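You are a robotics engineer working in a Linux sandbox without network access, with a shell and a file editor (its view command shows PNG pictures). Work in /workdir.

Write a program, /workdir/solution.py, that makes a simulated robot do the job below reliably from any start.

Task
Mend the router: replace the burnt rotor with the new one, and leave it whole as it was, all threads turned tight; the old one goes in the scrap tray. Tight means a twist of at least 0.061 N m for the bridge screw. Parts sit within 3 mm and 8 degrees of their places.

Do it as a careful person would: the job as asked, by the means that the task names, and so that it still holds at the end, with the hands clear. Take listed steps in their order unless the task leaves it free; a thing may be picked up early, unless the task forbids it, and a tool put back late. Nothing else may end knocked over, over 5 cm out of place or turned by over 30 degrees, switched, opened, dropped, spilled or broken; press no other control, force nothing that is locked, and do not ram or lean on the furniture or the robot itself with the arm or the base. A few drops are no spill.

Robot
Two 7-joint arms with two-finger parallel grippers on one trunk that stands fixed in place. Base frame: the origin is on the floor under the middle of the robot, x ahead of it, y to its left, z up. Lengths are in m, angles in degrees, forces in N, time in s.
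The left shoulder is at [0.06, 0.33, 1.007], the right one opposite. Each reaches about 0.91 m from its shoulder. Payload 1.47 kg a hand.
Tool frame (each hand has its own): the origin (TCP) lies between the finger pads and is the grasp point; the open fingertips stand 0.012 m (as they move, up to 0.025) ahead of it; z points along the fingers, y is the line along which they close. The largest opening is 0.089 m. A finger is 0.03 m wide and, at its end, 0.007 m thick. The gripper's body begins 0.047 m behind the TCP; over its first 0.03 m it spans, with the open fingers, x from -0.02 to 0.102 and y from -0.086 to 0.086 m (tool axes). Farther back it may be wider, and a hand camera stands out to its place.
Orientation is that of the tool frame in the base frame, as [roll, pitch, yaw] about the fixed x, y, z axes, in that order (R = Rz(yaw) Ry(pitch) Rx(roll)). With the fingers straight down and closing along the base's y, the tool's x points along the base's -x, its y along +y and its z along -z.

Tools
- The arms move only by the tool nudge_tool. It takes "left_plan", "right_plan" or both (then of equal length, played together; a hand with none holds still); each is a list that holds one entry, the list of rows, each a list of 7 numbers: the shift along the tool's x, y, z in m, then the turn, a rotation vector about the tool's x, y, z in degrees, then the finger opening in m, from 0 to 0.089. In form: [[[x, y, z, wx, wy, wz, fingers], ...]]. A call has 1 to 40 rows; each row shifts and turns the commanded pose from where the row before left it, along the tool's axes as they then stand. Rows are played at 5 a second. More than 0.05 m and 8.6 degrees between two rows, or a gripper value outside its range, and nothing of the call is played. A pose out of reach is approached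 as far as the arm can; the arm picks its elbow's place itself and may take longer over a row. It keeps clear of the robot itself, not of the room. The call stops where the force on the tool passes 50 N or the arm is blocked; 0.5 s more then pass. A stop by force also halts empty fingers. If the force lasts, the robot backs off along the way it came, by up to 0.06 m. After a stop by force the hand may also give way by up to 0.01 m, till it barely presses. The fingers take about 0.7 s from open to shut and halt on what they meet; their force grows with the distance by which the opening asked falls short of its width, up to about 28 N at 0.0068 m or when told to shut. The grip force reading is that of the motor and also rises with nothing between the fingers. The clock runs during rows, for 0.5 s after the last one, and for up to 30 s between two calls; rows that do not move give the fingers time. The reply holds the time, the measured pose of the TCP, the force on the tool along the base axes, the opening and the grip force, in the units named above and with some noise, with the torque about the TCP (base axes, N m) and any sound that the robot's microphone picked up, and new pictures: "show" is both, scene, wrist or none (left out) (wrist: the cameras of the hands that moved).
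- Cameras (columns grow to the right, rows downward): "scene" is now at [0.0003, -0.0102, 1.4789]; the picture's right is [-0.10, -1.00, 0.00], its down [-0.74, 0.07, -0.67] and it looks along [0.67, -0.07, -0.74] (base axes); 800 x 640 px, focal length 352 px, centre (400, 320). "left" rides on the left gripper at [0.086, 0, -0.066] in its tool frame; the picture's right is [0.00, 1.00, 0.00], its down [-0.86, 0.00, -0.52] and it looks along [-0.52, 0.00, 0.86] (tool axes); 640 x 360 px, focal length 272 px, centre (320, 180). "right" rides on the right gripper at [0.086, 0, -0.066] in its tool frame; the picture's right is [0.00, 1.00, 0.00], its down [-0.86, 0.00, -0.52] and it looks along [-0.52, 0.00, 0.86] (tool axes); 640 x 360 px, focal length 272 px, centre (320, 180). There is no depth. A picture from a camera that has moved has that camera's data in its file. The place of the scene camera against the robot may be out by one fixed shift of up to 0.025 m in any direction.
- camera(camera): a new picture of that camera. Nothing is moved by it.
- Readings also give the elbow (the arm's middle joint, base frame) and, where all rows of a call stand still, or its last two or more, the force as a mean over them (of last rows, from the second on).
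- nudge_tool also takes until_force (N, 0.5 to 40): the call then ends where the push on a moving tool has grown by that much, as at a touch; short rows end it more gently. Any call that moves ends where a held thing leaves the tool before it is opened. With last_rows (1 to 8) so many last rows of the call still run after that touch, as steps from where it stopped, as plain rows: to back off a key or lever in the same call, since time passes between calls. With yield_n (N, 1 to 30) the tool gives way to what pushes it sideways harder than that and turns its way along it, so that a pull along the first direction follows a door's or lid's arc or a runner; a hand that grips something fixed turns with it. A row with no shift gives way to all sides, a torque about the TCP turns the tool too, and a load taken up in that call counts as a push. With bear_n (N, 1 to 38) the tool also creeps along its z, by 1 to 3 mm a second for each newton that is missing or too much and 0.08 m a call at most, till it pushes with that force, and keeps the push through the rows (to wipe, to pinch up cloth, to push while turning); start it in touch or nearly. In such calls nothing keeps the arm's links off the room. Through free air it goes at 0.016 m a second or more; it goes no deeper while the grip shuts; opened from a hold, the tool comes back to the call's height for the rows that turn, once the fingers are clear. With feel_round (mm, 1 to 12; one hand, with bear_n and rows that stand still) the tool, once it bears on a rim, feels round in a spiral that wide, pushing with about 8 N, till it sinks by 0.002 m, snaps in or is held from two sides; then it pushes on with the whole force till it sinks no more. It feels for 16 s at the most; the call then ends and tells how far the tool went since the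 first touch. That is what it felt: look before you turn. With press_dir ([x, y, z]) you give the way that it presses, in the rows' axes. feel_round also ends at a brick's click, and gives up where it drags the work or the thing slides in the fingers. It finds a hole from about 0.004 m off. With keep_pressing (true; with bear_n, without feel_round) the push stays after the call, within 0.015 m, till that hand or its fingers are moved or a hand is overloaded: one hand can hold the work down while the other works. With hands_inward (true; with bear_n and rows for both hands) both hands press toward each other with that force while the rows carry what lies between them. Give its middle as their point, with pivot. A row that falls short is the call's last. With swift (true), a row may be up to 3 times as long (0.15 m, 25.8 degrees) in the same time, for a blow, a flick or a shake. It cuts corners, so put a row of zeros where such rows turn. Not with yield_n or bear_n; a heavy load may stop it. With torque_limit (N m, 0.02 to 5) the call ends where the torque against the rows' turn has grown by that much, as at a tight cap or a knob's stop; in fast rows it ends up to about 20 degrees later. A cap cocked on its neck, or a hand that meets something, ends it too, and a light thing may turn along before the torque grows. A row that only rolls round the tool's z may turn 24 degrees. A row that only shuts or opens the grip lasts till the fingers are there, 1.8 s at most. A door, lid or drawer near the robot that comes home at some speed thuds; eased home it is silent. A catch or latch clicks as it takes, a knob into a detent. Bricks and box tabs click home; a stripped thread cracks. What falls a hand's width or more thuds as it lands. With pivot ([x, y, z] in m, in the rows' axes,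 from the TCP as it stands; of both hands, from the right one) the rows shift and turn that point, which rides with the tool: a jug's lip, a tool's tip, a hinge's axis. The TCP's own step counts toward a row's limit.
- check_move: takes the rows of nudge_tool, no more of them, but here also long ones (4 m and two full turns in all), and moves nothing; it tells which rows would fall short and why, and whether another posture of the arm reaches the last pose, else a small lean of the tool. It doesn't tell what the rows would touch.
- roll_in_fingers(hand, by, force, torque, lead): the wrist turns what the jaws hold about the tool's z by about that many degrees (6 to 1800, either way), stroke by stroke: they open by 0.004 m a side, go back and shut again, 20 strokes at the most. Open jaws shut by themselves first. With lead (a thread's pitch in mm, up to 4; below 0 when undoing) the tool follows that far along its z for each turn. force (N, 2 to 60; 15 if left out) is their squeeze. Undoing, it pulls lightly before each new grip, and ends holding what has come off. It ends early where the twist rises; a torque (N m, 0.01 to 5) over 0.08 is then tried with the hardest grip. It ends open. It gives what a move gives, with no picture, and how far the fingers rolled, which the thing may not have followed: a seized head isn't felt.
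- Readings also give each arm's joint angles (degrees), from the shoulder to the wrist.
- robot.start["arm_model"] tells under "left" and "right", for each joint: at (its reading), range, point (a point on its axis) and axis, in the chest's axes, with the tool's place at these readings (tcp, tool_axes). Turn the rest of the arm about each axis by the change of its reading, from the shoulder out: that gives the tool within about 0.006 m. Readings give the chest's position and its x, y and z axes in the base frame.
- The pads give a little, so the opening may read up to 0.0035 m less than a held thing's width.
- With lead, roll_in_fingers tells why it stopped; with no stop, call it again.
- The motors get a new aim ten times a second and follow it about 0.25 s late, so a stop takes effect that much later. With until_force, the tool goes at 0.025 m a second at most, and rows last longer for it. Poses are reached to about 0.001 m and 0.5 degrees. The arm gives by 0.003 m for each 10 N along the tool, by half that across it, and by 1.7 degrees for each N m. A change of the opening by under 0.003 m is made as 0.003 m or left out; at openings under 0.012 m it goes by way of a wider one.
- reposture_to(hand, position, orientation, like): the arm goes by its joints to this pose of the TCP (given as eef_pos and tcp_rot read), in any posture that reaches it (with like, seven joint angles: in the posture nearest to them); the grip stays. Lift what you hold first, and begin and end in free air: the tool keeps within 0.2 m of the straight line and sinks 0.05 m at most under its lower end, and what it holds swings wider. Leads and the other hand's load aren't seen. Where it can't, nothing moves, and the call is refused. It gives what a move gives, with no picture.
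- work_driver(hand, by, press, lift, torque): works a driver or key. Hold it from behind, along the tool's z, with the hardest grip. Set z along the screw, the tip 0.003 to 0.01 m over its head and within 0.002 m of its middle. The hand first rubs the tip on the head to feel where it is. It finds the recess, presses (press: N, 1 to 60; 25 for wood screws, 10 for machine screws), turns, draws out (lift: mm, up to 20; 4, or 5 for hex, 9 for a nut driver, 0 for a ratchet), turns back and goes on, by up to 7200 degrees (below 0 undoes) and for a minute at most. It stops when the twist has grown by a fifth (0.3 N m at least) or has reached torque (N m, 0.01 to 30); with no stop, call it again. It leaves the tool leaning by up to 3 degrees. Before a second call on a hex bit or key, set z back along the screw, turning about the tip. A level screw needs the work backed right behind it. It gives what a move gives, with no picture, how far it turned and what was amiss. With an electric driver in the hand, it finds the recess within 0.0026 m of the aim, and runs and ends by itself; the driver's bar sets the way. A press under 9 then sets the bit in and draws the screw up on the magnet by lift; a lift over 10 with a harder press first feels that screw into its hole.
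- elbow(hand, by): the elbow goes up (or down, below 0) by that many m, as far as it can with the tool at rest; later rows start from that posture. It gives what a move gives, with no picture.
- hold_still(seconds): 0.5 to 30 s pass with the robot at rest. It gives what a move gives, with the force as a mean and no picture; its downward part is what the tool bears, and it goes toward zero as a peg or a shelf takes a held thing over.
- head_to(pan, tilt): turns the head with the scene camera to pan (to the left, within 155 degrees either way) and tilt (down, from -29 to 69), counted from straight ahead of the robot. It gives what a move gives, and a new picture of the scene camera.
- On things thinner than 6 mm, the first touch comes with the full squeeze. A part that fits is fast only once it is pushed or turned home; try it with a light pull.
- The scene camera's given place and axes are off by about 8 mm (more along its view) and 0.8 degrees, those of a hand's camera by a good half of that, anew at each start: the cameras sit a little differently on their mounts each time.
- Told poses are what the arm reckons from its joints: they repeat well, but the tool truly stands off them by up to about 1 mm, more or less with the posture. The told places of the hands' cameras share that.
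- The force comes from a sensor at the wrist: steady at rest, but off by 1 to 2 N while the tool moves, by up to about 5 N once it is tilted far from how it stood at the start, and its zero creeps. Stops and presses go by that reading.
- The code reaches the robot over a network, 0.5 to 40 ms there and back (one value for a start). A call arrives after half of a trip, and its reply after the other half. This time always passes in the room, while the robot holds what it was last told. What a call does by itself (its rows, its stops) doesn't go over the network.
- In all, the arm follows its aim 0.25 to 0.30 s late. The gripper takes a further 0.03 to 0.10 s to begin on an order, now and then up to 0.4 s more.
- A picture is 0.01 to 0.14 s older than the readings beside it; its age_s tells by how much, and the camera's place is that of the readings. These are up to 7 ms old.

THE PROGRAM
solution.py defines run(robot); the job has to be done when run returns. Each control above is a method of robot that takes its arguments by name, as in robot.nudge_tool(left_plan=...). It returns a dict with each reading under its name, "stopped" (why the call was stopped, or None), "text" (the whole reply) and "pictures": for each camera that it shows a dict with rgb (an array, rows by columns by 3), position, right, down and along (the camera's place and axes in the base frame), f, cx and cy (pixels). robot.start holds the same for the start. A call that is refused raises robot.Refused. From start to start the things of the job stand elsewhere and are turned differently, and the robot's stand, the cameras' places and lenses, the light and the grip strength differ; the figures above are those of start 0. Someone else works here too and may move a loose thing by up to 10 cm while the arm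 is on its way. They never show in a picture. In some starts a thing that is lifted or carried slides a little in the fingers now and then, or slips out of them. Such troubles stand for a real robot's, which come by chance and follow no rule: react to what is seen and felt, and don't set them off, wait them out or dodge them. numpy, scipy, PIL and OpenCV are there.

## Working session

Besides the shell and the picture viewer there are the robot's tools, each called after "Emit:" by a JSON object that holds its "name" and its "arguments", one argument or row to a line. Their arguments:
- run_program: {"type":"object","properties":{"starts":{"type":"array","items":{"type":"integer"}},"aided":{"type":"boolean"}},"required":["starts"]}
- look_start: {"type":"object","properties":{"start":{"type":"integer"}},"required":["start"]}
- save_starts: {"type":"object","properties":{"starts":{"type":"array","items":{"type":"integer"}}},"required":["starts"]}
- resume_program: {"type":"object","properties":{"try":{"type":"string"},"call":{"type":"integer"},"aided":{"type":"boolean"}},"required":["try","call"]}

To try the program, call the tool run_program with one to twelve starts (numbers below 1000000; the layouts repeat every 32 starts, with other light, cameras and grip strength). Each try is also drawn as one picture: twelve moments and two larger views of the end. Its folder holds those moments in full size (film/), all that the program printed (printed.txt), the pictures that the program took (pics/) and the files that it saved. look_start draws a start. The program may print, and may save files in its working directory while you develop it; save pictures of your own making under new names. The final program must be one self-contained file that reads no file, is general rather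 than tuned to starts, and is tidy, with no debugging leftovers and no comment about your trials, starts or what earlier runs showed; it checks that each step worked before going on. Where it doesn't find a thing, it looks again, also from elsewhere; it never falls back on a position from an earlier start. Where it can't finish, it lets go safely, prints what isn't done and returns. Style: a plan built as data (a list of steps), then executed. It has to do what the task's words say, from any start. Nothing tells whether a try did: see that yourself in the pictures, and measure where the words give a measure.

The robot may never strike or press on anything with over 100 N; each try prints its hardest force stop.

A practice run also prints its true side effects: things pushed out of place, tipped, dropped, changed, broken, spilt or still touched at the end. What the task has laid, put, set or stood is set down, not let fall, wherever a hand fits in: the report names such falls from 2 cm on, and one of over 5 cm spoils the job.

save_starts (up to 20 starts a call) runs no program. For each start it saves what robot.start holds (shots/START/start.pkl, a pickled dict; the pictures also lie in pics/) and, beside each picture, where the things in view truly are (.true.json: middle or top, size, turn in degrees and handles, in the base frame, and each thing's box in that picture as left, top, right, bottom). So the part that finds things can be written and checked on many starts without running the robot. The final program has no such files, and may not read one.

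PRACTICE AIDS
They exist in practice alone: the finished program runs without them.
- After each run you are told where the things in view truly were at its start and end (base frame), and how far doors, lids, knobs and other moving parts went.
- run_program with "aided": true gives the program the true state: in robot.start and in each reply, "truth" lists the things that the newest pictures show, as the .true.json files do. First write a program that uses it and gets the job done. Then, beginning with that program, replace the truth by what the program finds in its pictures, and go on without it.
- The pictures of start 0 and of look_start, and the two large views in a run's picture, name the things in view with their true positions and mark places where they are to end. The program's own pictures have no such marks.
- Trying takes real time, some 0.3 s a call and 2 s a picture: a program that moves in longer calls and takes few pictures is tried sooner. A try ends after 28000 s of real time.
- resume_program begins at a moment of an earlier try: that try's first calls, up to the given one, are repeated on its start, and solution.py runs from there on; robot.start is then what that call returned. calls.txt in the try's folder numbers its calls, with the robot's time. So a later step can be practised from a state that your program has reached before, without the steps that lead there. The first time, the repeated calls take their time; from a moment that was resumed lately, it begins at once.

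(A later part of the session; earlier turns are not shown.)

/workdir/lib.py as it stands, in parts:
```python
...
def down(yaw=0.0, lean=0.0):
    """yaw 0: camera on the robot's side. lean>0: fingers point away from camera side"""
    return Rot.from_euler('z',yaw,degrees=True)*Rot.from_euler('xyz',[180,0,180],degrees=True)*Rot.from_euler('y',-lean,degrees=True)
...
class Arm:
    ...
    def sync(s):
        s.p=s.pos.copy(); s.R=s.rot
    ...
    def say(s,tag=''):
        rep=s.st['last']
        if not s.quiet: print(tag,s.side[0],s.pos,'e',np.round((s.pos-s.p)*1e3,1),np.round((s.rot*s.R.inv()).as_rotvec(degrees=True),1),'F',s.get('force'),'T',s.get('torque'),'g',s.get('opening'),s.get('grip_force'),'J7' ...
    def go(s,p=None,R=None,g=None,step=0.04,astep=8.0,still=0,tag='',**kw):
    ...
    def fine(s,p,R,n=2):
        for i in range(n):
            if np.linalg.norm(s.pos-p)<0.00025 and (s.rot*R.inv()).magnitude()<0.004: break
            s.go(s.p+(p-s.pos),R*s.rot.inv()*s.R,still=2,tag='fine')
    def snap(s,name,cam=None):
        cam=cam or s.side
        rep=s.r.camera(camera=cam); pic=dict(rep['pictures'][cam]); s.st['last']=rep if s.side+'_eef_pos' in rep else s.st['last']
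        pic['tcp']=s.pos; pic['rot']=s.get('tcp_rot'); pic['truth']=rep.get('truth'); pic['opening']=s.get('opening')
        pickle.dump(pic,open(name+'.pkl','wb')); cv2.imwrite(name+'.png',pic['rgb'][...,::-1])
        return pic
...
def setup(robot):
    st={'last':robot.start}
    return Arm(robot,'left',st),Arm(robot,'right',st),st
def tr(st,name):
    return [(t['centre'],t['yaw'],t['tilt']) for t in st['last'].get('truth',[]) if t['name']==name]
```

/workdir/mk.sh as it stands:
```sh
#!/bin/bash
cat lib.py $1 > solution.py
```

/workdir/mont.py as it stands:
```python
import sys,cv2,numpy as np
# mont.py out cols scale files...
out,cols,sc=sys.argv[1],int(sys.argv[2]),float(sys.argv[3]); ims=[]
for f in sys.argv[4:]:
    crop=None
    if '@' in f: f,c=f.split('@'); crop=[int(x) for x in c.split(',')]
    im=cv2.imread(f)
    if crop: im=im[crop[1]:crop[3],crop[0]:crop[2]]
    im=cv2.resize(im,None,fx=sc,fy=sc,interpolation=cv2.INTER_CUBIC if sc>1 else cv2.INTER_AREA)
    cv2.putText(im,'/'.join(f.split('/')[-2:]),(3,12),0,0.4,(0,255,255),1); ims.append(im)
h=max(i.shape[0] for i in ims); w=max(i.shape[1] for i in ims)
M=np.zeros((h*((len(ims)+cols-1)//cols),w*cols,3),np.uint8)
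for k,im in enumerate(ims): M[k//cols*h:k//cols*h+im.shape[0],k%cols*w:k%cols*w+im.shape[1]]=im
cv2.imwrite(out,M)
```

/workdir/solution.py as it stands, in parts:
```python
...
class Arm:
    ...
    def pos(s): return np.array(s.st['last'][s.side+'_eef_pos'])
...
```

```bash
cd /workdir; head -n 62 $(ls -d runs/* | tail -1)/printed.txt
```

```text
 r [ 0.3496 -0.3502  1.0992] e [-0.4 -0.2 -0.8] [0.1 0.  0. ] F [0.1 0.3 0.1] T [-0.02  0.01 -0.01] g 0.0889 0.0 J7 -159.7  
 l [0.5492 0.0947 0.9586] e [ 0.2  0.7 -1.4] [0.1 0.1 0.1] F [-0.2  0.1 -0.1] T [-0.01 -0.01  0.  ] g 0.0889 0.0 J7 -131.8  
hold l [0.5491 0.0945 0.9591] e [ 0.1  0.5 -0.9] [-0. -0.  0.] F [0.2 0.1 0.1] T [-0.02  0.04  0.  ] g 0.0889 0.0 J7 -131.8  
hold l [0.5491 0.0945 0.9591] e [ 0.1  0.5 -0.9] [-0. -0.  0.] F [ 0.  -0.2 -0.2] T [0.04 0.01 0.  ] g 0.0889 0.1 J7 -131.8  
hold l [0.5491 0.0944 0.9591] e [ 0.1  0.4 -0.9] [-0. -0.  0.] F [ 0.3 -0.3 -0.3] T [ 0.04  0.05 -0.01] g 0.0889 0.1 J7 -131.8  
 l [0.559  0.0937 0.9597] e [ 0.  -0.3 -0.3] [0.1 0.  0. ] F [-0.1 -0.3 -0.1] T [ 0.04 -0.02 -0.01] g 0.0889 0.0 J7 -132.8  
 l [0.5491 0.0942 0.9591] e [ 0.1  0.2 -0.9] [-0. -0.  0.] F [ 0.   0.1 -0.3] T [-0.01  0.   -0.02] g 0.0889 0.1 J7 -131.7  
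still l [0.5492 0.094  0.9592] e [ 0.2  0.  -0.8] [-0. -0.  0.] F [ 0.1  0.1 -0.1] T [-0.02  0.02 -0.02] g 0.0889 0.1 J7 -131.7  
 l [0.5488 0.1037 0.959 ] e [-0.2 -0.3 -1. ] [-0. -0.  0.] F [ 0.2 -0.3  0. ] T [ 0.05  0.03 -0.01] g 0.0889 0.1 J7 -132.4  
 l [0.549  0.0947 0.96  ] e [0.  0.7 0. ] [-0.  -0.   0.1] F [-0.1  0.3  0.2] T [-0.03  0.   -0.01] g 0.0889 0.0 J7 -132.3  
still l [0.5491 0.0938 0.9597] e [ 0.1 -0.2 -0.3] [-0. -0.  0.] F [-0.1  0.   0. ] T [0.02 0.   0.  ] g 0.0889 0.1 J7 -132.3  
 l [0.5491 0.0939 0.9703] e [ 0.1 -0.1  0.3] [-0. -0.  0.] F [-0.1  0.1  0. ] T [-0.01 -0.01  0.  ] g 0.0889 0.0 J7 -132.0  
 l [0.5491 0.094  0.9597] e [ 0.1  0.  -0.3] [-0. -0.  0.] F [-0.1  0.2 -0.1] T [-0.02 -0.01 -0.01] g 0.0889 0.0 J7 -132.2  
still l [0.5489 0.0939 0.9598] e [-0.1 -0.1 -0.2] [-0. -0.  0.] F [0.1 0.  0.1] T [ 0.01  0.01 -0.01] g 0.0889 0.0 J7 -132.2  
 l [0.549  0.0939 0.9598] e [-0.5 -0.1 -0.2] [-0. -0.  0.] F [-0.2 -0.2 -0.1] T [ 0.04 -0.04 -0.01] g 0.0889 0.1 J7 -132.2  
 l [0.5489 0.0939 0.9598] e [-0.1 -0.1 -0.2] [-0. -0.  0.] F [-0.1  0.1  0. ] T [-0.01 -0.02 -0.01] g 0.0889 0.2 J7 -132.2  
still l [0.5489 0.0939 0.9598] e [-0.1 -0.1 -0.2] [-0. -0.  0.] F [-0.1  0.2 -0.1] T [-0.02 -0.02 -0.02] g 0.0889 0.2 J7 -132.2  
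 l [0.5496 0.0946 0.8657] e [ 0.6  0.6 -0.3] [-0.  -0.   0.1] F [-0.1 -0.1  0. ] T [ 0.02 -0.01  0.  ] g 0.0889 0.1 J7 -136.0  
fine l [0.5485 0.0935 0.8657] e [ 0.1  0.1 -0.6] [-0.  -0.   0.1] F [-0.1  0.   0.1] T [ 0.01 -0.01 -0.01] g 0.0889 0.1 J7 -135.8  
fine l [0.5496 0.0937 0.8667] e [ 0.7 -0.2  0.1] [-0.  -0.   0.1] F [0.1 0.1 0.1] T [-0.01  0.02 -0.01] g 0.0889 0.0 J7 -135.8  
 l [0.5494 0.094  0.8667] e [0.5 0.1 0.1] [0.1 0.  0.1] F [-0.1 -0.1 -0.2] T [ 0.   -0.01 -0.02] g 0.0661 20.2 J7 -135.8  
33 l [0.5493 0.094  0.8667] e [0.4 0.1 0.1] [ 0.1  0.1 -0.1] F [-0.2  0.5  0. ] T [-0.02 -0.01 -0.16] g 0.0661 20.1 J7 -133.1  
     [([0.549, 0.094, 0.856], -78.0, 0)]
36 l [0.5493 0.094  0.8667] e [0.4 0.1 0.1] [ 0.1  0.1 -0.1] F [-0.3  0.4 -0.1] T [ 0.    0.01 -0.15] g 0.0661 19.5 J7 -130.2  
     [([0.549, 0.094, 0.856], -76.0, 0)]
39 l [0.5492 0.094  0.8668] e [0.3 0.1 0.2] [ 0.1  0.1 -0.2] F [-0.2 -0.1  0. ] T [ 0.04  0.01 -0.13] g 0.0661 20.0 J7 -127.4  
     [([0.549, 0.094, 0.856], -73.0, 0)]
42 l [0.5492 0.0941 0.8667] e [0.3 0.2 0.1] [ 0.1  0.1 -0.2] F [-0.4 -0.1  0.1] T [ 0.   -0.03 -0.13] g 0.0661 19.7 J7 -124.6  
     [([0.549, 0.094, 0.856], -71.0, 0)]
45 l [0.5491 0.0941 0.8668] e [0.2 0.2 0.2] [0.1 0.1 0. ] F [-0.4 -0.3  0.1] T [ 0.01  0.01 -0.13] g 0.0661 19.5 J7 -121.6  
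     [([0.549, 0.094, 0.856], -69.0, 0)]
48 l [0.5489 0.0941 0.8666] e [-0.   0.2  0. ] [ 0.1  0.1 -0.1] F [-0.4  0.  -0.1] T [ 0.02 -0.04 -0.16] g 0.0661 19.8 J7 -118.8  
     [([0.549, 0.094, 0.856], -67.0, 0)]
51 l [0.5488 0.0939 0.8666] e [-0.1  0.   0. ] [-0.   0.1 -0.1] F [-0.4 -0.4  0.1] T [ 0.02  0.01 -0.13] g 0.0661 19.9 J7 -115.9  
     [([0.549, 0.094, 0.856], -64.0, 0)]
54 l [0.5487 0.0938 0.8666] e [-0.2 -0.1  0. ] [-0.   0.1 -0. ] F [-0.7 -0.3  0. ] T [ 0.   -0.02 -0.15] g 0.0661 19.3 J7 -113.0  
     [([0.549, 0.094, 0.856], -62.0, 0)]
57 l [0.5486 0.0938 0.8666] e [-0.3 -0.1  0. ] [-0.   0.1 -0.3] F [-0.5 -0.2 -0.2] T [-0.01 -0.06 -0.16] g 0.0661 19.5 J7 -110.4  
     [([0.549, 0.094, 0.856], -59.0, 0)]
60 l [0.5485 0.0936 0.8666] e [-0.4 -0.3  0. ] [-0.1  0.2 -0.2] F [-0.3 -0.7 -0.1] T [ 0.    0.   -0.14] g 0.0657 19.9 J7 -108.3  
     [([0.549, 0.094, 0.856], -57.0, 0)]
70 l [0.5487 0.0941 0.8662] e [-0.2  0.2 -0.4] [-0.2  0.2 -0. ] F [-2.8  0.   0.1] T [ 0.   -0.05 -0.13] g 0.0661 19.7 J7 -98.7  
     [([0.549, 0.094, 0.856], -54.0, 0)]
80 l [0.5486 0.0942 0.8663] e [-0.3  0.3 -0.3] [-0.1  0.2 -0.3] F [-1.8  1.2  0.6] T [ 0.04  0.   -0.13] g 0.0657 19.4 J7 -89.5  
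     [([0.549, 0.094, 0.856], -51.0, 0)]
90 l [0.5485 0.0943 0.8664] e [-0.4  0.4 -0.2] [-0.2  0.2 -0.2] F [-3.3  0.5  1.1] T [-0.07  0.19 -0.13] g 0.0657 19.6 J7 -80.9  
     [([0.549, 0.094, 0.856], -48.0, 0)]
100 l [0.5488 0.0951 0.8667] e [-0.1  1.2  0.1] [-0.1  0.3  0.1] F [-3.   1.5  0.7] T [ 0.07  0.09 -0.05] g 0.0661 19.8 J7 -71.2 pop 
     [([0.549, 0.093, 0.856], -45.0, 0)]
110 l [0.5485 0.0948 0.8669] e [-0.4  0.9  0.3] [ 0.1  0.4 -0.1] F [-4.8  2.3  3.3] T [ 0.03  0.06 -0.07] g 0.0661 19.3 J7 -61.9  
     [([0.549, 0.093, 0.856], -35.0, 1)]
120 l [0.5483 0.0947 0.8679] e [-0.6  0.8  1.3] [0.2 0.2 0.2] F [-5.   2.5  3.5] T [ 0.04  0.16 -0.03] g 0.0661 20.2 J7 -52.1  
     [([0.55, 0.093, 0.857], -25.0, 1)]
 l [0.5484 0.0943 0.8687] e [-0.5  0.4 -1.9] [0.3 0.3 0.3] F [-2.4  1.5 -1.2] T [ 0.08  0.13 -0.01] g 0.0661 19.8 J7 -51.9  
     [([0.549, 0.093, 0.858], -25.0, 1)]
time_s: 47.7
left_eef_pos: [0.5484, 0.0943, 0.8687]
left_tcp_rot: [179.9, 0.4, -59.7]
left_force: [-2.4, 1.5, -1.2]
left_torque: [0.08, 0.13, -0.01]
left_opening: 0.0661
left_grip_force: 19.8
```

```bash
cd /workdir; sed -n 16,23p runs/008_start8/calls.txt; cat > e6.py <<'EOF'
def run(robot):
    L,R,st=setup(robot)
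    c=np.array([0.549,0.094,0])
    L.go(c+[0,0,0.897],step=0.01); L.fine(c+[0,0,0.897],down(30))
    L.go(g=0,still=5); L.snap('k0')
    a=30
    for d,s in [(10,5),(-10,5),(10,1),(-10,1),(-5,1),(5,1),(20,8),(-20,8),(30,2),(10,2),(10,2),(10,2),(10,2),(10,2)]:
        a+=d
        L.go(None,down(a),astep=s,still=2,tag=f'{a}'); print('    ',tr(st,'router cap'))
    L.snap('k1')
    L.go(L.p+[0,0,0.004],step=0.001,until_force=4);print('    ',tr(st,'router cap'))
EOF
./mk.sh e6.py
```

```text
16 17.8 s nudge_tool
17 19.2 s nudge_tool
18 19.2 s camera
19 21.8 s nudge_tool
20 23.0 s nudge_tool
21 24.1 s nudge_tool
22 26.3 s nudge_tool
23 27.5 s nudge_tool
```

Emit:
{"name": "resume_program", "arguments": {
  "try": "runs/008_start8",
  "call": 18,
  "aided": true
}}

```text
start 8: the program ran to its end; ended at 59 s after 21 calls; force stops 0; side effects: rt dome is still touched; picture: runs/009_start8/film.png
truly, at the start (base frame, m): new rotor middle [0.658, 0.302, 0.8], turned 69.0 degrees; router cap middle [0.549, 0.094, 0.856], turned -81.0 degrees; scrap tray inside top [0.499, -0.195, 0.744], turned -76.0 degrees; hex screwdriver middle [0.632, -0.116, 0.808], turned -81.0 degrees; scrap tray middle [0.499, -0.195, 0.754], turned -76.0 degrees
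truly, at the end (base frame, m): new rotor middle [0.658, 0.302, 0.8], turned 69.0 degrees; router cap middle [0.549, 0.094, 0.856], turned -51.0 degrees; scrap tray inside top [0.499, -0.195, 0.744], turned -76.0 degrees; hex screwdriver middle [0.632, -0.116, 0.808], turned -81.0 degrees; leaflet middle [0.855, 0.006, 0.873], turned -96.0 degrees; scrap tray middle [0.499, -0.195, 0.754], turned -76.0 degrees
 [2.  2.2 3.9] [ 0.1 -0.1 -0.1] F [-0.2  4.4  6.3] T [ 0.   -0.02 -0.15] g 0.0403 19.0 J7 -125.3  
     [([0.549, 0.094, 0.856], -78.0, 0)]
30 l [0.5502 0.0945 0.9019] e [0.9 1.  4.1] [0.1 0.1 0.5] F [-1.4  2.5  6.5] T [0.1  0.09 0.12] g 0.0407 19.6 J7 -133.9  
     [([0.549, 0.094, 0.856], -81.0, 0)]
40 l [0.5504 0.0952 0.9018] e [1.1 1.7 4. ] [ 0.1 -0.1 -0.2] F [-1.5  2.9  6.8] T [ 0.1   0.05 -0.14] g 0.0407 19.6 J7 -124.9  
     [([0.549, 0.094, 0.856], -75.0, 0)]
30 l [0.5504 0.0943 0.9018] e [1.1 0.8 4. ] [-0.  -0.   0.6] F [-1.6  2.1  6.4] T [0.09 0.07 0.12] g 0.0407 19.6 J7 -133.5  
     [([0.549, 0.094, 0.856], -82.0, 0)]
25 l [0.5501 0.094  0.9018] e [0.8 0.5 4. ] [-0.  -0.2  0.5] F [-1.6  2.7  6.5] T [0.13 0.06 0.11] g 0.0407 19.8 J7 -138.0  
     [([0.549, 0.094, 0.856], -86.0, 0)]
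30 l [0.5504 0.0943 0.9018] e [1.1 0.8 4. ] [ 0.  -0.2 -0.1] F [-1.5  3.3  6.4] T [ 0.1   0.03 -0.13] g 0.0407 20.0 J7 -133.8  
     [([0.549, 0.094, 0.856], -83.0, 0)]
50 l [0.5503 0.0957 0.9017] e [1.  2.2 3.9] [ 0.1  0.  -0.3] F [-2.6  4.4  6.9] T [ 0.09  0.03 -0.16] g 0.0407 19.4 J7 -115.7  
     [([0.549, 0.094, 0.856], -80.0, 0)]
30 l [0.5488 0.0935 0.9018] e [-0.5  0.   4. ] [0.  0.1 0.6] F [-3.8  1.5  7. ] T [0.07 0.11 0.13] g 0.0407 19.5 J7 -133.3  
     [([0.549, 0.094, 0.856], -83.0, 0)]
60 l [0.5501 0.0964 0.9016] e [0.8 2.9 3.8] [ 0.2 -0.1  0.2] F [-3.3  5.6  7.5] T [ 0.14  0.06 -0.17] g 0.0407 19.7 J7 -105.7  
     [([0.549, 0.094, 0.856], -72.0, 0)]
70 l [0.5495 0.0954 0.9019] e [0.2 1.9 4.1] [ 0.1  0.1 -0.1] F [-5.1  4.9  7.9] T [ 0.09  0.07 -0.17] g 0.0407 19.7 J7 -96.4  
     [([0.549, 0.094, 0.856], -68.0, 0)]
80 l [0.5489 0.0943 0.9016] e [-0.4  0.8  3.8] [ 0.1  0.1 -0.2] F [-4.6  3.5  7.7] T [ 0.09  0.07 -0.14] g 0.0399 19.2 J7 -87.4  
     [([0.549, 0.094, 0.856], -65.0, 0)]
90 l [0.5488 0.0933 0.9017] e [-0.5 -0.2  3.9] [-0.1  0.2 -0.2] F [-5.8  2.2  7.8] T [ 0.01  0.04 -0.17] g 0.0403 19.9 J7 -77.9  
     [([0.549, 0.094, 0.856], -60.0, 0)]
100 l [0.5488 0.0924 0.9017] e [-0.5 -1.1  3.9] [-0.3  0.1 -0.2] F [-5.2  1.3  7.5] T [ 0.09 -0.01 -0.14] g 0.0407 19.9 J7 -68.6  
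     [([0.549, 0.094, 0.856], -55.0, 0)]
110 l [0.549  0.0921 0.9018] e [-0.3 -1.4  4. ] [-0.4 -0.3 -0.3] F [-2.2 -0.9  6.9] T [ 0.06  0.01 -0.13] g 0.0407 19.8 J7 -59.8  
     [([0.549, 0.094, 0.856], -51.0, 0)]
 l [0.5489 0.0921 0.9018] e [-0.4 -1.4  0. ] [-0.3 -0.2 -0.2] F [ 1.2 -2.2  0. ] T [-0.05 -0.08 -0.11] g 0.0407 19.7 J7 -59.6  
     [([0.549, 0.094, 0.856], -51.0, 0)]
```

```bash
cd /workdir; head -n 22 $(ls -d runs/* | tail -1)/printed.txt
```

```text
 l [0.5491 0.0948 0.8965] e [ 0.1  0.8 -0.5] [ 0.1  0.1 -0. ] F [0.1 0.3 0. ] T [-0.03  0.01  0.  ] g 0.0889 0.0 J7 -134.1  
fine l [0.5486 0.0937 0.8967] e [-0.3  0.5 -0.8] [0.1 0.  0. ] F [0.  0.  0.1] T [ 0.    0.01 -0.01] g 0.0889 0.0 J7 -134.0  
fine l [0.5489 0.094  0.8978] e [-0.4  0.5  0. ] [0.1 0.  0. ] F [ 0.  -0.1  0. ] T [ 0.02  0.01 -0.01] g 0.0889 0.0 J7 -134.0  
 l [0.5496 0.094  0.9017] e [0.3 0.5 3.9] [0.1 0.1 0.1] F [-3.3  1.7  6.8] T [ 0.06  0.06 -0.01] g 0.0407 19.6 J7 -133.9  
40 l [0.5513 0.0957 0.9017] e [2.  2.2 3.9] [ 0.1 -0.1 -0.1] F [-0.2  4.4  6.3] T [ 0.   -0.02 -0.15] g 0.0403 19.0 J7 -125.3  
     [([0.549, 0.094, 0.856], -78.0, 0)]
30 l [0.5502 0.0945 0.9019] e [0.9 1.  4.1] [0.1 0.1 0.5] F [-1.4  2.5  6.5] T [0.1  0.09 0.12] g 0.0407 19.6 J7 -133.9  
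     [([0.549, 0.094, 0.856], -81.0, 0)]
40 l [0.5504 0.0952 0.9018] e [1.1 1.7 4. ] [ 0.1 -0.1 -0.2] F [-1.5  2.9  6.8] T [ 0.1   0.05 -0.14] g 0.0407 19.6 J7 -124.9  
     [([0.549, 0.094, 0.856], -75.0, 0)]
30 l [0.5504 0.0943 0.9018] e [1.1 0.8 4. ] [-0.  -0.   0.6] F [-1.6  2.1  6.4] T [0.09 0.07 0.12] g 0.0407 19.6 J7 -133.5  
     [([0.549, 0.094, 0.856], -82.0, 0)]
25 l [0.5501 0.094  0.9018] e [0.8 0.5 4. ] [-0.  -0.2  0.5] F [-1.6  2.7  6.5] T [0.13 0.06 0.11] g 0.0407 19.8 J7 -138.0  
     [([0.549, 0.094, 0.856], -86.0, 0)]
30 l [0.5504 0.0943 0.9018] e [1.1 0.8 4. ] [ 0.  -0.2 -0.1] F [-1.5  3.3  6.4] T [ 0.1   0.03 -0.13] g 0.0407 20.0 J7 -133.8  
     [([0.549, 0.094, 0.856], -83.0, 0)]
50 l [0.5503 0.0957 0.9017] e [1.  2.2 3.9] [ 0.1  0.  -0.3] F [-2.6  4.4  6.9] T [ 0.09  0.03 -0.16] g 0.0407 19.4 J7 -115.7  
     [([0.549, 0.094, 0.856], -80.0, 0)]
30 l [0.5488 0.0935 0.9018] e [-0.5  0.   4. ] [0.  0.1 0.6] F [-3.8  1.5  7. ] T [0.07 0.11 0.13] g 0.0407 19.5 J7 -133.3  
     [([0.549, 0.094, 0.856], -83.0, 0)]
60 l [0.5501 0.0964 0.9016] e [0.8 2.9 3.8] [ 0.2 -0.1  0.2] F [-3.3  5.6  7.5] T [ 0.14  0.06 -0.17] g 0.0407 19.7 J7 -105.7  
     [([0.549, 0.094, 0.856], -72.0, 0)]
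```

```bash
cd /workdir; cat > e6.py <<'EOF'
def run(robot):
    L,R,st=setup(robot)
    c=np.array([0.549,0.094,0])
    a=30
    for lim in (0.2,0.3,0.5,0.8):
        L.go(None,down(a+10),astep=2,torque_limit=lim,tag=f'lim{lim}'); print('    ',tr(st,'router cap'))
        L.go(None,down(a),astep=2,torque_limit=lim,tag=f'back{lim}'); print('    ',tr(st,'router cap'))
    for k in range(8):
        L.go(L.p+[0,0,0.001],still=2);print('    ',tr(st,'router cap'))
EOF
./mk.sh e6.py
```

```text
(no output)
```

Emit:
{"name": "resume_program", "arguments": {
  "try": "runs/008_start8",
  "call": 22,
  "aided": true
}}

```text
start 8: the program ran to its end; ended at 43 s after 16 calls; force stops 0; side effects: rt dome is still touched; picture: runs/010_start8/film.png
truly, at the start (base frame, m): new rotor middle [0.658, 0.302, 0.8], turned 69.0 degrees; router cap middle [0.549, 0.094, 0.856], turned -81.0 degrees; scrap tray inside top [0.499, -0.195, 0.744], turned -76.0 degrees; hex screwdriver middle [0.632, -0.116, 0.808], turned -81.0 degrees; scrap tray middle [0.499, -0.195, 0.754], turned -76.0 degrees
truly, at the end (base frame, m): new rotor middle [0.658, 0.302, 0.8], turned 69.0 degrees; router cap middle [0.549, 0.094, 0.864], turned -82.0 degrees; scrap tray inside top [0.499, -0.195, 0.744], turned -76.0 degrees; hex screwdriver middle [0.632, -0.116, 0.808], turned -81.0 degrees; leaflet middle [0.855, 0.006, 0.873], turned -96.0 degrees; scrap tray middle [0.499, -0.195, 0.754], turned -76.0 degrees
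pose is now the measured one
     [([0.549, 0.094, 0.856], -81.0, 0)]
back0.3 l [0.5493 0.094  0.8666] e [0. 0. 0.] [0.1 0.  0. ] F [ 0.  -0.1  0.2] T [0.01 0.   0.13] g 0.0661 20.3 J7 -135.6  
     [([0.549, 0.094, 0.856], -81.0, 0)]
lim0.5 l [0.5493 0.094  0.8666] e [0. 0. 0.] [ 0.1  0.1 -8.7] F [-0.4 -0.3 -0.1] T [ 0.02 -0.04  0.14] g 0.0661 19.6 J7 -134.3  stopped in row 3 (left hand): the torque grew by the amount asked; the commanded pose is now the measured one
     [([0.549, 0.094, 0.856], -80.0, 0)]
back0.5 l [0.5493 0.094  0.8666] e [0. 0. 0.] [0.1 0.  0. ] F [ 0.   0.  -0.1] T [ 0.   -0.02  0.17] g 0.0661 19.3 J7 -135.4  
     [([0.549, 0.094, 0.856], -81.0, 0)]
lim0.8 l [0.5492 0.094  0.8666] e [-0.1  0.   0. ] [ 0.1  0.1 -7.4] F [ 0.1 -0.3  0.2] T [0.01 0.02 0.19] g 0.0661 20.0 J7 -132.9  stopped in row 4 (left hand): the torque grew by the amount asked; the commanded pose is now the measured one
     [([0.549, 0.094, 0.856], -79.0, 0)]
back0.8 l [0.5493 0.094  0.8666] e [0.1 0.  0. ] [ 0.1  0.  -0.1] F [ 0.  -0.4  0. ] T [ 0.03 -0.04  0.27] g 0.0661 20.2 J7 -135.4  
     [([0.549, 0.094, 0.856], -81.0, 0)]
 l [0.5493 0.094  0.8666] e [ 0.1  0.  -1. ] [ 0.1  0.  -0.5] F [ 0.6 -0.4 -2.5] T [ 0.   -0.04  0.11] g 0.0661 19.8 J7 -135.7  
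     [([0.549, 0.094, 0.856], -82.0, 0)]
 l [0.5493 0.094  0.8666] e [ 0.1  0.  -2. ] [ 0.1  0.  -0.5] F [ 0.7 -0.5 -5.5] T [-0.02 -0.06  0.1 ] g 0.0661 19.7 J7 -135.7  
     [([0.549, 0.094, 0.856], -82.0, 0)]
 l [0.5493 0.094  0.8666] e [ 0.1  0.  -3. ] [ 0.1  0.  -0.5] F [ 0.7 -0.7 -8.5] T [-0.02 -0.08  0.1 ] g 0.0661 19.6 J7 -135.7  
     [([0.549, 0.094, 0.856], -82.0, 0)]
 l [0.5498 0.0938 0.8709] e [ 0.6 -0.2  0.3] [ 0.1  0.  -0.6] F [-0.4 -0.1 -0.6] T [ 0.02 -0.04  0.  ] g 0.0661 19.6 J7 -135.7 pop 
     [([0.549, 0.094, 0.86], -82.0, 0)]
 l [0.5495 0.0937 0.8715] e [ 0.3 -0.3 -0.1] [ 0.1  0.  -0.6] F [-0.2 -0.1 -0.7] T [ 0.02 -0.03  0.  ] g 0.0661 19.7 J7 -135.6  
     [([0.549, 0.094, 0.861], -82.0, 0)]
 l [0.5496 0.0936 0.8724] e [ 0.4 -0.4 -0.2] [ 0.1  0.  -0.6] F [-0.2  0.  -0.6] T [ 0.   -0.02  0.  ] g 0.0661 20.0 J7 -135.6  
     [([0.549, 0.094, 0.862], -82.0, 0)]
 l [0.5495 0.0937 0.8733] e [ 0.3 -0.3 -0.3] [ 0.1  0.  -0.6] F [-0.2  0.1 -0.5] T [-0.02 -0.02  0.  ] g 0.0661 20.3 J7 -135.5  
     [([0.549, 0.094, 0.863], -82.0, 0)]
 l [0.5494 0.0937 0.8747] e [ 0.2 -0.3  0.1] [ 0.1  0.  -0.6] F [-0.1 -0.1 -0.7] T [ 0.02 -0.01  0.  ] g 0.0661 20.2 J7 -135.4  
     [([0.549, 0.094, 0.864], -82.0, 0)]
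```

```bash
cd /workdir; head -n 16 $(ls -d runs/* | tail -1)/printed.txt
```

```text
lim0.2 l [0.5493 0.094  0.8666] e [0. 0. 0.] [ 0.1  0.1 -9.4] F [-0.3 -0.2 -0.3] T [-0.01 -0.03  0.12] g 0.0661 19.8 J7 -135.2  stopped in row 2 (left hand): the torque grew by the amount asked; the commanded pose is now the measured one
     [([0.549, 0.094, 0.856], -80.0, 0)]
back0.2 l [0.5493 0.094  0.8666] e [0. 0. 0.] [ 0.1  0.  -0.1] F [-0.2 -0.3  0.1] T [ 0.01 -0.01  0.15] g 0.0661 20.5 J7 -135.8  
     [([0.549, 0.094, 0.856], -81.0, 0)]
lim0.3 l [0.5493 0.094  0.8666] e [0. 0. 0.] [ 0.1  0.1 -9.5] F [-0.2  0.  -0.1] T [-0.01 -0.01  0.19] g 0.0661 19.6 J7 -135.2  stopped in row 3 (left hand): the torque grew by the amount asked; the commanded pose is now the measured one
     [([0.549, 0.094, 0.856], -81.0, 0)]
back0.3 l [0.5493 0.094  0.8666] e [0. 0. 0.] [0.1 0.  0. ] F [ 0.  -0.1  0.2] T [0.01 0.   0.13] g 0.0661 20.3 J7 -135.6  
     [([0.549, 0.094, 0.856], -81.0, 0)]
lim0.5 l [0.5493 0.094  0.8666] e [0. 0. 0.] [ 0.1  0.1 -8.7] F [-0.4 -0.3 -0.1] T [ 0.02 -0.04  0.14] g 0.0661 19.6 J7 -134.3  stopped in row 3 (left hand): the torque grew by the amount asked; the commanded pose is now the measured one
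     [([0.549, 0.094, 0.856], -80.0, 0)]
back0.5 l [0.5493 0.094  0.8666] e [0. 0. 0.] [0.1 0.  0. ] F [ 0.   0.  -0.1] T [ 0.   -0.02  0.17] g 0.0661 19.3 J7 -135.4  
     [([0.549, 0.094, 0.856], -81.0, 0)]
lim0.8 l [0.5492 0.094  0.8666] e [-0.1  0.   0. ] [ 0.1  0.1 -7.4] F [ 0.1 -0.3  0.2] T [0.01 0.02 0.19] g 0.0661 20.0 J7 -132.9  stopped in row 4 (left hand): the torque grew by the amount asked; the commanded pose is now the measured one
     [([0.549, 0.094, 0.856], -79.0, 0)]
back0.8 l [0.5493 0.094  0.8666] e [0.1 0.  0. ] [ 0.1  0.  -0.1] F [ 0.  -0.4  0. ] T [ 0.03 -0.04  0.27] g 0.0661 20.2 J7 -135.4  
     [([0.549, 0.094, 0.856], -81.0, 0)]
```

```bash
cd /workdir; cat > e7.py <<'EOF'
def run(robot):
    L,R,st=setup(robot)
    R.go([0.35,-0.35,1.1])
    c=np.array([0.549,0.094,0])
    L.go(c+[0,0,0.96],down(9))
    L.go(c+[0,0,0.866],step=0.01); L.fine(c+[0,0,0.866],down(9))
    L.go(g=0,still=5)
    L.go(c+[0,0,0.874],step=0.001); L.go(c+[0,0,0.95],step=0.01)
    L.go([0.43,0.22,0.95]); L.go([0.43,0.22,0.80]); L.go([0.43,0.22,0.78],until_force=3,step=0.002)
    L.go(g=0.089,still=4); L.go(L.p+[0,0,0.2]); L.snap('a')
    print('MARK',st['last']['time_s'])
    L.go([0.4,0.3,1.05])
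    d=np.array([0.632,-0.1155,0])
    R.go(d+[0,0,0.93],down(-81),still=2); R.snap('d0')
    R.go(d+[0,0,0.85],step=0.01); R.fine(d+[0,0,0.85],down(-81)); R.snap('d1')
    R.go(g=0,still=5); R.snap('d2')
    R.go(d+[0,0,0.92],step=0.005); R.snap('d3'); print(tr(st,'hex screwdriver'))
    R.go(d+[0,0,0.98])
    s=c+Rot.from_euler('z',9,degrees=True).apply([0,-0.023,0])
    R.go(s+[0,0,0.98]); R.go(s+[0,0,0.967],step=0.005,still=2); R.snap('d4'); print(tr(st,'hex screwdriver'),tr(st,'bridge screw'))
    for k in range(3):
        rep=robot.work_driver(hand='right',by=-720,press=10,lift=5); st['last']=rep; R.sync(); R.say()
        print(rep['time_s'],rep['text'][rep['text'].find('head pan'):]); print(tr(st,'hex screwdriver'),tr(st,'bridge screw'))
        R.snap(f'w{k}')
EOF
./mk.sh e7.py
```

```text
(no output)
```

Emit:
{"name": "run_program", "arguments": {
  "starts": [8],
  "aided": true
}}

```text
start 8: the program ran to its end; ended at 188 s after 35 calls; force stops 0; side effects: rt driver is still touched; picture: runs/011_start8/film.png
truly, at the start (base frame, m): new rotor middle [0.658, 0.302, 0.8], turned 69.0 degrees; router cap middle [0.549, 0.094, 0.856], turned -81.0 degrees; scrap tray inside top [0.499, -0.195, 0.744], turned -76.0 degrees; hex screwdriver middle [0.632, -0.116, 0.808], turned -81.0 degrees; scrap tray middle [0.499, -0.195, 0.754], turned -76.0 degrees
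truly, at the end (base frame, m): new rotor middle [0.658, 0.302, 0.8], turned 69.0 degrees; brush ring middle [0.549, 0.094, 0.835], turned -81.0 degrees; bearing bridge middle [0.549, 0.094, 0.858], turned -81.0 degrees; bridge screw middle [0.545, 0.117, 0.854], turned -81.0 degrees; bridge screw middle [0.552, 0.071, 0.857], turned -97.0 degrees; router cap middle [0.429, 0.22, 0.778], turned -81.0 degrees; burnt rotor middle [0.549, 0.094, 0.81], turned -81.0 degrees; scrap tray inside top [0.499, -0.195, 0.744], turned -76.0 degrees; hex screwdriver middle [0.545, 0.076, 0.92], turned 2.0 degrees; leaflet middle [0.855, 0.006, 0.873], turned -96.0 degrees; scrap tray middle [0.499, -0.195, 0.754], turned -76.0 degrees
  ] g 0.0889 0.0 J7 -160.9  
 l [0.4304 0.2204 0.9875] e [ 0.5  0.4 -0.6] [-0.1 -0.2  0.1] F [0.1 0.  0. ] T [0.   0.04 0.  ] g 0.0889 0.1 J7 -142.0  
MARK 26.0
 l [0.4002 0.3008 1.0505] e [0.2 0.8 0.5] [-0.2 -0.2  0.1] F [-0.3  0.4  0. ] T [-0.06 -0.04 -0.02] g 0.0889 0.1 J7 -145.5  
 r [ 0.6319 -0.1157  0.9288] e [-0.1 -0.2 -1.2] [-0.   0.2  0.1] F [-0.3  0.  -0.1] T [-0.01 -0.04  0.  ] g 0.0889 0.0 J7 -88.5  
 r [ 0.6314 -0.1154  0.8493] e [-0.6  0.1 -0.7] [-0.   0.2  0.1] F [-0.3  0.   0.2] T [ 0.01 -0.05 -0.01] g 0.0889 0.1 J7 -89.8  
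fine r [ 0.6322 -0.1163  0.8495] e [-0.4 -0.7 -1.2] [ 0.  -0.1  0.2] F [-0.2 -0.1  0.1] T [ 0.02 -0.04 -0.01] g 0.0889 0.0 J7 -89.9  
fine r [ 0.6323 -0.1152  0.8496] e [-0.1 -0.4 -1.6] [-0.   0.1  0.2] F [-0.4  0.1  0.1] T [ 0.   -0.07  0.  ] g 0.0889 0.1 J7 -89.8  
 r [ 0.6324 -0.1151  0.8502] e [-0.  -0.3 -1. ] [-0.   0.1  0.2] F [-0.3  0.  -0.2] T [-0.01 -0.04 -0.02] g 0.0258 20.1 J7 -89.7  
 r [ 0.6324 -0.1153  0.9187] e [ 0.4  0.2 -1.3] [-0.   0.1  0.2] F [-0.5  0.  -0.4] T [ 0.01 -0.06 -0.01] g 0.0258 19.7 J7 -88.5  
[([0.632, -0.116, 0.877], -81.0, 0)]
 r [ 0.6322 -0.1155  0.978 ] e [ 0.2  0.  -2. ] [-0.   0.2  0.2] F [ 0.   0.  -0.9] T [0.01 0.01 0.  ] g 0.0258 19.4 J7 -87.2  
 r [0.553  0.0714 0.9788] e [ 0.4  0.1 -1.2] [0.1 0.  0.1] F [-0.4  0.  -0.4] T [ 0.02 -0.05 -0.02] g 0.0258 19.9 J7 -67.3  
 r [0.553  0.0718 0.966 ] e [ 0.4  0.5 -1. ] [0.1 0.  0.1] F [-0.1 -0.2 -0.5] T [ 0.02 -0.02  0.01] g 0.0258 19.8 J7 -67.4  
[([0.553, 0.071, 0.924], -81.0, 0)] [([0.552, 0.071, 0.854], -81.0, 0)]
 r [0.5524 0.0703 0.9596] e [0. 0. 0.] [0. 0. 0.] F [-0.6 -0.7  1. ] T [-0.05 -0.02 -0.01] g 0.0258 20.0 J7 63.0  the bit has found no recess
108.4 head pan, tilt: [4.9, 50.6]
turned: 0.0
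stopped: the bit has found no recess
[([0.552, 0.071, 0.918], 146.0, 1)] [([0.545, 0.117, 0.854], -81.0, 0), ([0.552, 0.071, 0.854], -87.0, 0)]
 r [0.5499 0.0701 0.9669] e [0. 0. 0.] [0. 0. 0.] F [ 0.2  0.  -0.9] T [ 0.    0.05 -0.01] g 0.0258 20.5 J7 -151.4  
157.6 head pan, tilt: [4.9, 50.6]
turned: -704.0
[([0.551, 0.07, 0.925], 18.0, 3)] [([0.545, 0.117, 0.854], -81.0, 0), ([0.552, 0.071, 0.856], -17.0, 0)]
 r [0.5436 0.0759 0.9613] e [0. 0. 0.] [0. 0. 0.] F [-0.1  0.2 -0.5] T [-0.03 -0.03 -0.02] g 0.0255 19.8 J7 -140.3  the bit has found no recess
187.6 head pan, tilt: [4.9, 50.6]
turned: -302.0
stopped: the bit has found no recess
[([0.545, 0.076, 0.92], 2.0, 3)] [([0.545, 0.117, 0.854], -81.0, 0), ([0.552, 0.071, 0.857], -97.0, 0)]
```

```bash
cd /workdir; ls -l --time-style=full-iso runs/011_start8/solution.py e7.py; sed -n 12,16p runs/011_start8/calls.txt; cat > e8.py <<'EOF'
def run(robot):
    L,R,st=setup(robot)
    c=np.array([0.5487,0.094,0])
    s=c+Rot.from_euler('z',9,degrees=True).apply([0,0.023,0])
    def pose(a,z,off=0.011):
        Rr=down(99+a); return s+[0,0,z]-Rr.apply([off,0,0]),Rr
    L.go(*pose(0,0.93),g=0.018,still=2); L.snap('s0')
    L.go(*pose(0,0.895),step=0.01);L.fine(*pose(0,0.895)); L.snap('s1')
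    L.go(*pose(0,0.883),step=0.001,until_force=2,tag='touch'); z=L.pos[2]+0.0007
    L.go(*pose(0,z),still=2); L.snap('s2')
    L.go(g=0,still=5); L.snap('s3')
    for a in range(5,45,5):
        L.go(*pose(a,z),still=2,tag=str(a)); print('    ',tr(st,'bridge screw'))
    L.snap('s4')
    for a in range(35,-25,-5):
        L.go(*pose(a,z),still=2,tag=str(a)); print('    ',tr(st,'bridge screw'))
    L.snap('s5')
EOF
./mk.sh e8.py
```

```text
-rw-r--r-- 1 agent agent 1286 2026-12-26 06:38:48.959076990 +0000 e7.py
-rw-r--r-- 1 agent agent 4735 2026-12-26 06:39:10.203688204 +0000 runs/011_start8/solution.py
12 24.5 s nudge_tool
13 26.0 s nudge_tool
14 26.1 s camera
15 27.2 s nudge_tool
16 30.5 s nudge_tool
```

Emit:
{"name": "resume_program", "arguments": {
  "try": "runs/011_start8",
  "call": 15,
  "aided": true
}}

```text
start 8: the program ran to its end; ended at 64 s after 33 calls; force stops 0; side effects: rt screw0 is still touched; picture: runs/012_start8/film.png
truly, at the start (base frame, m): new rotor middle [0.658, 0.302, 0.8], turned 69.0 degrees; router cap middle [0.549, 0.094, 0.856], turned -81.0 degrees; scrap tray inside top [0.499, -0.195, 0.744], turned -76.0 degrees; hex screwdriver middle [0.632, -0.116, 0.808], turned -81.0 degrees; scrap tray middle [0.499, -0.195, 0.754], turned -76.0 degrees
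truly, at the end (base frame, m): new rotor middle [0.658, 0.302, 0.8], turned 69.0 degrees; brush ring middle [0.549, 0.094, 0.835], turned -81.0 degrees; bearing bridge middle [0.549, 0.094, 0.858], turned -81.0 degrees; bridge screw middle [0.545, 0.117, 0.854], turned -94.0 degrees; bridge screw middle [0.552, 0.071, 0.854], turned -81.0 degrees; router cap middle [0.429, 0.22, 0.778], turned -81.0 degrees; burnt rotor middle [0.549, 0.094, 0.81], turned -81.0 degrees; scrap tray inside top [0.499, -0.195, 0.744], turned -76.0 degrees; hex screwdriver middle [0.632, -0.116, 0.808], turned -81.0 degrees; leaflet middle [0.855, 0.006, 0.873], turned -96.0 degrees; scrap tray middle [0.499, -0.195, 0.754], turned -76.0 degrees
 -72.0, 0), ([0.552, 0.071, 0.854], -81.0, 0)]
35 l [0.5369 0.1245 0.8858] e [-0.6 -0.1  1.2] [0.1 0.1 0.1] F [-2.3 -1.4  2.6] T [-0.05  0.06 -0.03] g 0.0072 19.8 J7 -31.9  
     [([0.545, 0.117, 0.854], -75.0, 0), ([0.552, 0.071, 0.854], -81.0, 0)]
30 l [0.5374 0.1253 0.8858] e [-0.8  0.   1.2] [-0.   0.   0.3] F [-2.  -1.   2.6] T [-0.05 -0.01 -0.02] g 0.0072 19.9 J7 -36.6  
     [([0.545, 0.117, 0.854], -80.0, 0), ([0.552, 0.071, 0.854], -81.0, 0)]
25 l [0.5383 0.1259 0.886 ] e [-0.7  0.1  1.4] [-0.3  0.1  0.3] F [-1.9 -1.9  2.4] T [-0.05  0.03 -0.01] g 0.0072 20.0 J7 -41.6  
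     [([0.545, 0.117, 0.854], -84.0, 0), ([0.552, 0.071, 0.854], -81.0, 0)]
20 l [0.5394 0.1263 0.8858] e [-0.4 -0.   1.2] [-0.2  0.1 -0. ] F [-2.5 -1.3  2.9] T [-0.06 -0.05 -0.01] g 0.0072 19.6 J7 -46.7  
     [([0.545, 0.117, 0.854], -87.0, 0), ([0.552, 0.071, 0.854], -81.0, 0)]
15 l [0.5401 0.1269 0.8859] e [-0.5  0.1  1.3] [-0.4  0.2  0.3] F [-2.3 -2.2  2.6] T [-0.04 -0.04  0.  ] g 0.0076 19.8 J7 -51.5  
     [([0.545, 0.117, 0.854], -91.0, 0), ([0.552, 0.071, 0.854], -81.0, 0)]
10 l [0.5412 0.1275 0.8859] e [-0.3  0.4  1.3] [-0.2  0.2 -0. ] F [-1.4 -1.9  2.9] T [-0.08  0.03  0.01] g 0.0076 19.9 J7 -57.3  
     [([0.545, 0.117, 0.854], -93.0, 0), ([0.552, 0.071, 0.854], -81.0, 0)]
5 l [0.5421 0.128  0.8857] e [-0.3  0.6  1.1] [-0.3  0.2  0.1] F [-1.2 -1.2  2.5] T [-0.06 -0.01  0.02] g 0.008 19.7 J7 -62.2  
     [([0.545, 0.117, 0.854], -93.0, 0), ([0.552, 0.071, 0.854], -81.0, 0)]
0 l [0.5432 0.1282 0.8857] e [-0.2  0.6  1.1] [-0.   0.3  0. ] F [-0.4 -1.4  2.8] T [-0.03 -0.02  0.04] g 0.008 19.6 J7 -66.9  
     [([0.545, 0.117, 0.854], -93.0, 0), ([0.552, 0.071, 0.854], -81.0, 0)]
-5 l [0.5441 0.1287 0.8857] e [-0.2  1.   1.1] [-0.1  0.3  0.4] F [-1.6 -1.1  3.2] T [-0.01 -0.02  0.03] g 0.008 20.0 J7 -71.5  
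     [([0.545, 0.117, 0.854], -94.0, 0), ([0.552, 0.071, 0.854], -81.0, 0)]
-10 l [0.5449 0.1288 0.8856] e [-0.4  1.1  1. ] [-0.2  0.4  0.4] F [-0.8 -0.7  2.8] T [-0.04  0.01  0.01] g 0.008 20.2 J7 -76.4  
     [([0.545, 0.117, 0.854], -94.0, 0), ([0.552, 0.071, 0.854], -81.0, 0)]
-15 l [0.5465 0.1288 0.8857] e [0.2 1.1 1.1] [0.2 0.5 0.2] F [-1.8  0.   3.5] T [-0.04  0.01 -0.03] g 0.0084 19.6 J7 -81.1  
     [([0.545, 0.117, 0.854], -94.0, 0), ([0.552, 0.071, 0.854], -81.0, 0)]
-20 l [0.5475 0.1291 0.8856] e [0.3 1.6 1. ] [0.1 0.1 0.2] F [-0.7  0.6  3.3] T [-0.03 -0.02 -0.01] g 0.008 20.1 J7 -85.8  
     [([0.545, 0.117, 0.854], -94.0, 0), ([0.552, 0.071, 0.854], -81.0, 0)]
```

```bash
cd /workdir; D=$(ls -d runs/* | tail -1); head -n 34 $D/printed.txt; python3 mont.py v/a.jpg 3 2.5 $D/s{0,1,2,3,4,5}.png@200,110,440,330
```

```text
 l [0.5429 0.1275 0.9287] e [-0.5 -0.1 -1.3] [-0.   0.1  0.3] F [-0.3 -0.2 -0.2] T [ 0.04 -0.04 -0.01] g 0.0179 0.0 J7 -64.3  
 l [0.5429 0.1282 0.8936] e [-0.5  0.6 -1.4] [-0.   0.3  0.2] F [-0.1  0.1  0.2] T [-0.02 -0.01 -0.01] g 0.0179 0.0 J7 -66.5  
fine l [0.5433 0.127  0.8951] e [-0.6  0.  -1.3] [-0.1  0.4  0.2] F [ 0.  -0.2  0. ] T [ 0.03  0.01 -0.01] g 0.0179 0.0 J7 -66.5  
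fine l [0.5431 0.128  0.8948] e [-0.8  0.5 -1.5] [-0.1  0.5  0.2] F [-0.1 -0.1 -0.2] T [ 0.02 -0.01  0.  ] g 0.0179 0.0 J7 -66.6  
touch l [0.5434 0.1277 0.8839] e [0.  0.1 0.9] [-0.   0.1 -0. ] F [0.  0.1 0. ] T [ 0.01  0.04 -0.01] g 0.0179 0.2 J7 -67.0  stopped in row 14 (left hand): the force on the tool changed by as much as was asked; the commanded pose now lies on the row's line, as far along as t
 l [0.5437 0.1278 0.8851] e [0.3 0.2 0.5] [-0.   0.1 -0. ] F [-0.3  0.  -0.1] T [ 0.   -0.04 -0.01] g 0.0179 0.1 J7 -67.0  
 l [0.5432 0.1278 0.885 ] e [-0.2  0.2  0.4] [-0.   0.2 -0. ] F [-1.8 -0.2  0.1] T [ 0.01  0.05 -0.02] g 0.0084 20.1 J7 -67.0  
5 l [0.5422 0.1276 0.885 ] e [-0.2  0.2  0.4] [-0.   0.2 -0.1] F [-1.9  0.2  0.2] T [-0.02 -0.02  0.  ] g 0.008 20.3 J7 -62.1  
     [([0.545, 0.117, 0.854], -81.0, 0), ([0.552, 0.071, 0.854], -81.0, 0)]
10 l [0.5412 0.1272 0.8852] e [-0.3  0.1  0.6] [-0.   0.3  0.1] F [-1.2  0.   0. ] T [-0.03  0.    0.  ] g 0.008 19.7 J7 -57.1  
     [([0.545, 0.117, 0.854], -81.0, 0), ([0.552, 0.071, 0.854], -81.0, 0)]
15 l [0.5401 0.1272 0.8851] e [-0.5  0.4  0.5] [-0.1  0.3  0. ] F [-1.  -0.4  0.2] T [-0.02  0.02  0.01] g 0.008 20.3 J7 -52.2  
     [([0.545, 0.117, 0.854], -81.0, 0), ([0.552, 0.071, 0.854], -81.0, 0)]
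20 l [0.5393 0.1267 0.8852] e [-0.5  0.4  0.6] [-0.2  0.4 -0.1] F [-2.6 -0.9  0.6] T [ 0.01  0.01 -0.02] g 0.0076 20.0 J7 -47.5  
     [([0.545, 0.117, 0.854], -81.0, 0), ([0.552, 0.071, 0.854], -81.0, 0)]
25 l [0.5385 0.1259 0.8856] e [-0.5  0.1  1. ] [ 0.1  0.4 -0.1] F [-1.5 -0.4  2.2] T [-0.03  0.02  0.01] g 0.0076 19.5 J7 -42.2  
     [([0.545, 0.117, 0.854], -81.0, 0), ([0.552, 0.071, 0.854], -81.0, 0)]
30 l [0.5377 0.1252 0.8858] e [-0.5 -0.1  1.2] [-0.   0.5  0.1] F [-2.2 -0.8  2.7] T [-0.05  0.06 -0.03] g 0.0072 19.8 J7 -37.2  
     [([0.545, 0.117, 0.854], -80.0, 0), ([0.552, 0.071, 0.854], -81.0, 0)]
35 l [0.5369 0.1246 0.8856] e [-0.6 -0.   1. ] [-0.1 -0.1 -0. ] F [-1.8 -0.6  2.5] T [-0.03  0.03 -0.04] g 0.0072 19.9 J7 -32.2  
     [([0.545, 0.117, 0.854], -76.0, 0), ([0.552, 0.071, 0.854], -81.0, 0)]
40 l [0.536  0.124  0.8858] e [-0.8  0.1  1.2] [-0.2  0.1 -0. ] F [-1.8 -0.3  2.8] T [-0.01  0.   -0.04] g 0.0072 20.1 J7 -27.4  
     [([0.545, 0.117, 0.854], -72.0, 0), ([0.552, 0.071, 0.854], -81.0, 0)]
35 l [0.5369 0.1245 0.8858] e [-0.6 -0.1  1.2] [0.1 0.1 0.1] F [-2.3 -1.4  2.6] T [-0.05  0.06 -0.03] g 0.0072 19.8 J7 -31.9  
     [([0.545, 0.117, 0.854], -75.0, 0), ([0.552, 0.071, 0.854], -81.0, 0)]
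30 l [0.5374 0.1253 0.8858] e [-0.8  0.   1.2] [-0.   0.   0.3] F [-2.  -1.   2.6] T [-0.05 -0.01 -0.02] g 0.0072 19.9 J7 -36.6  
     [([0.545, 0.117, 0.854], -80.0, 0), ([0.552, 0.071, 0.854], -81.0, 0)]
25 l [0.5383 0.1259 0.886 ] e [-0.7  0.1  1.4] [-0.3  0.1  0.3] F [-1.9 -1.9  2.4] T [-0.05  0.03 -0.01] g 0.0072 20.0 J7 -41.6  
     [([0.545, 0.117, 0.854], -84.0, 0), ([0.552, 0.071, 0.854], -81.0, 0)]
20 l [0.5394 0.1263 0.8858] e [-0.4 -0.   1.2] [-0.2  0.1 -0. ] F [-2.5 -1.3  2.9] T [-0.06 -0.05 -0.01] g 0.0072 19.6 J7 -46.7  
     [([0.545, 0.117, 0.854], -87.0, 0), ([0.552, 0.071, 0.854], -81.0, 0)]
15 l [0.5401 0.1269 0.8859] e [-0.5  0.1  1.3] [-0.4  0.2  0.3] F [-2.3 -2.2  2.6] T [-0.04 -0.04  0.  ] g 0.0076 19.8 J7 -51.5  
     [([0.545, 0.117, 0.854], -91.0, 0), ([0.552, 0.071, 0.854], -81.0, 0)]
10 l [0.5412 0.1275 0.8859] e [-0.3  0.4  1.3] [-0.2  0.2 -0. ] F [-1.4 -1.9  2.9] T [-0.08  0.03  0.01] g 0.0076 19.9 J7 -57.3  
```

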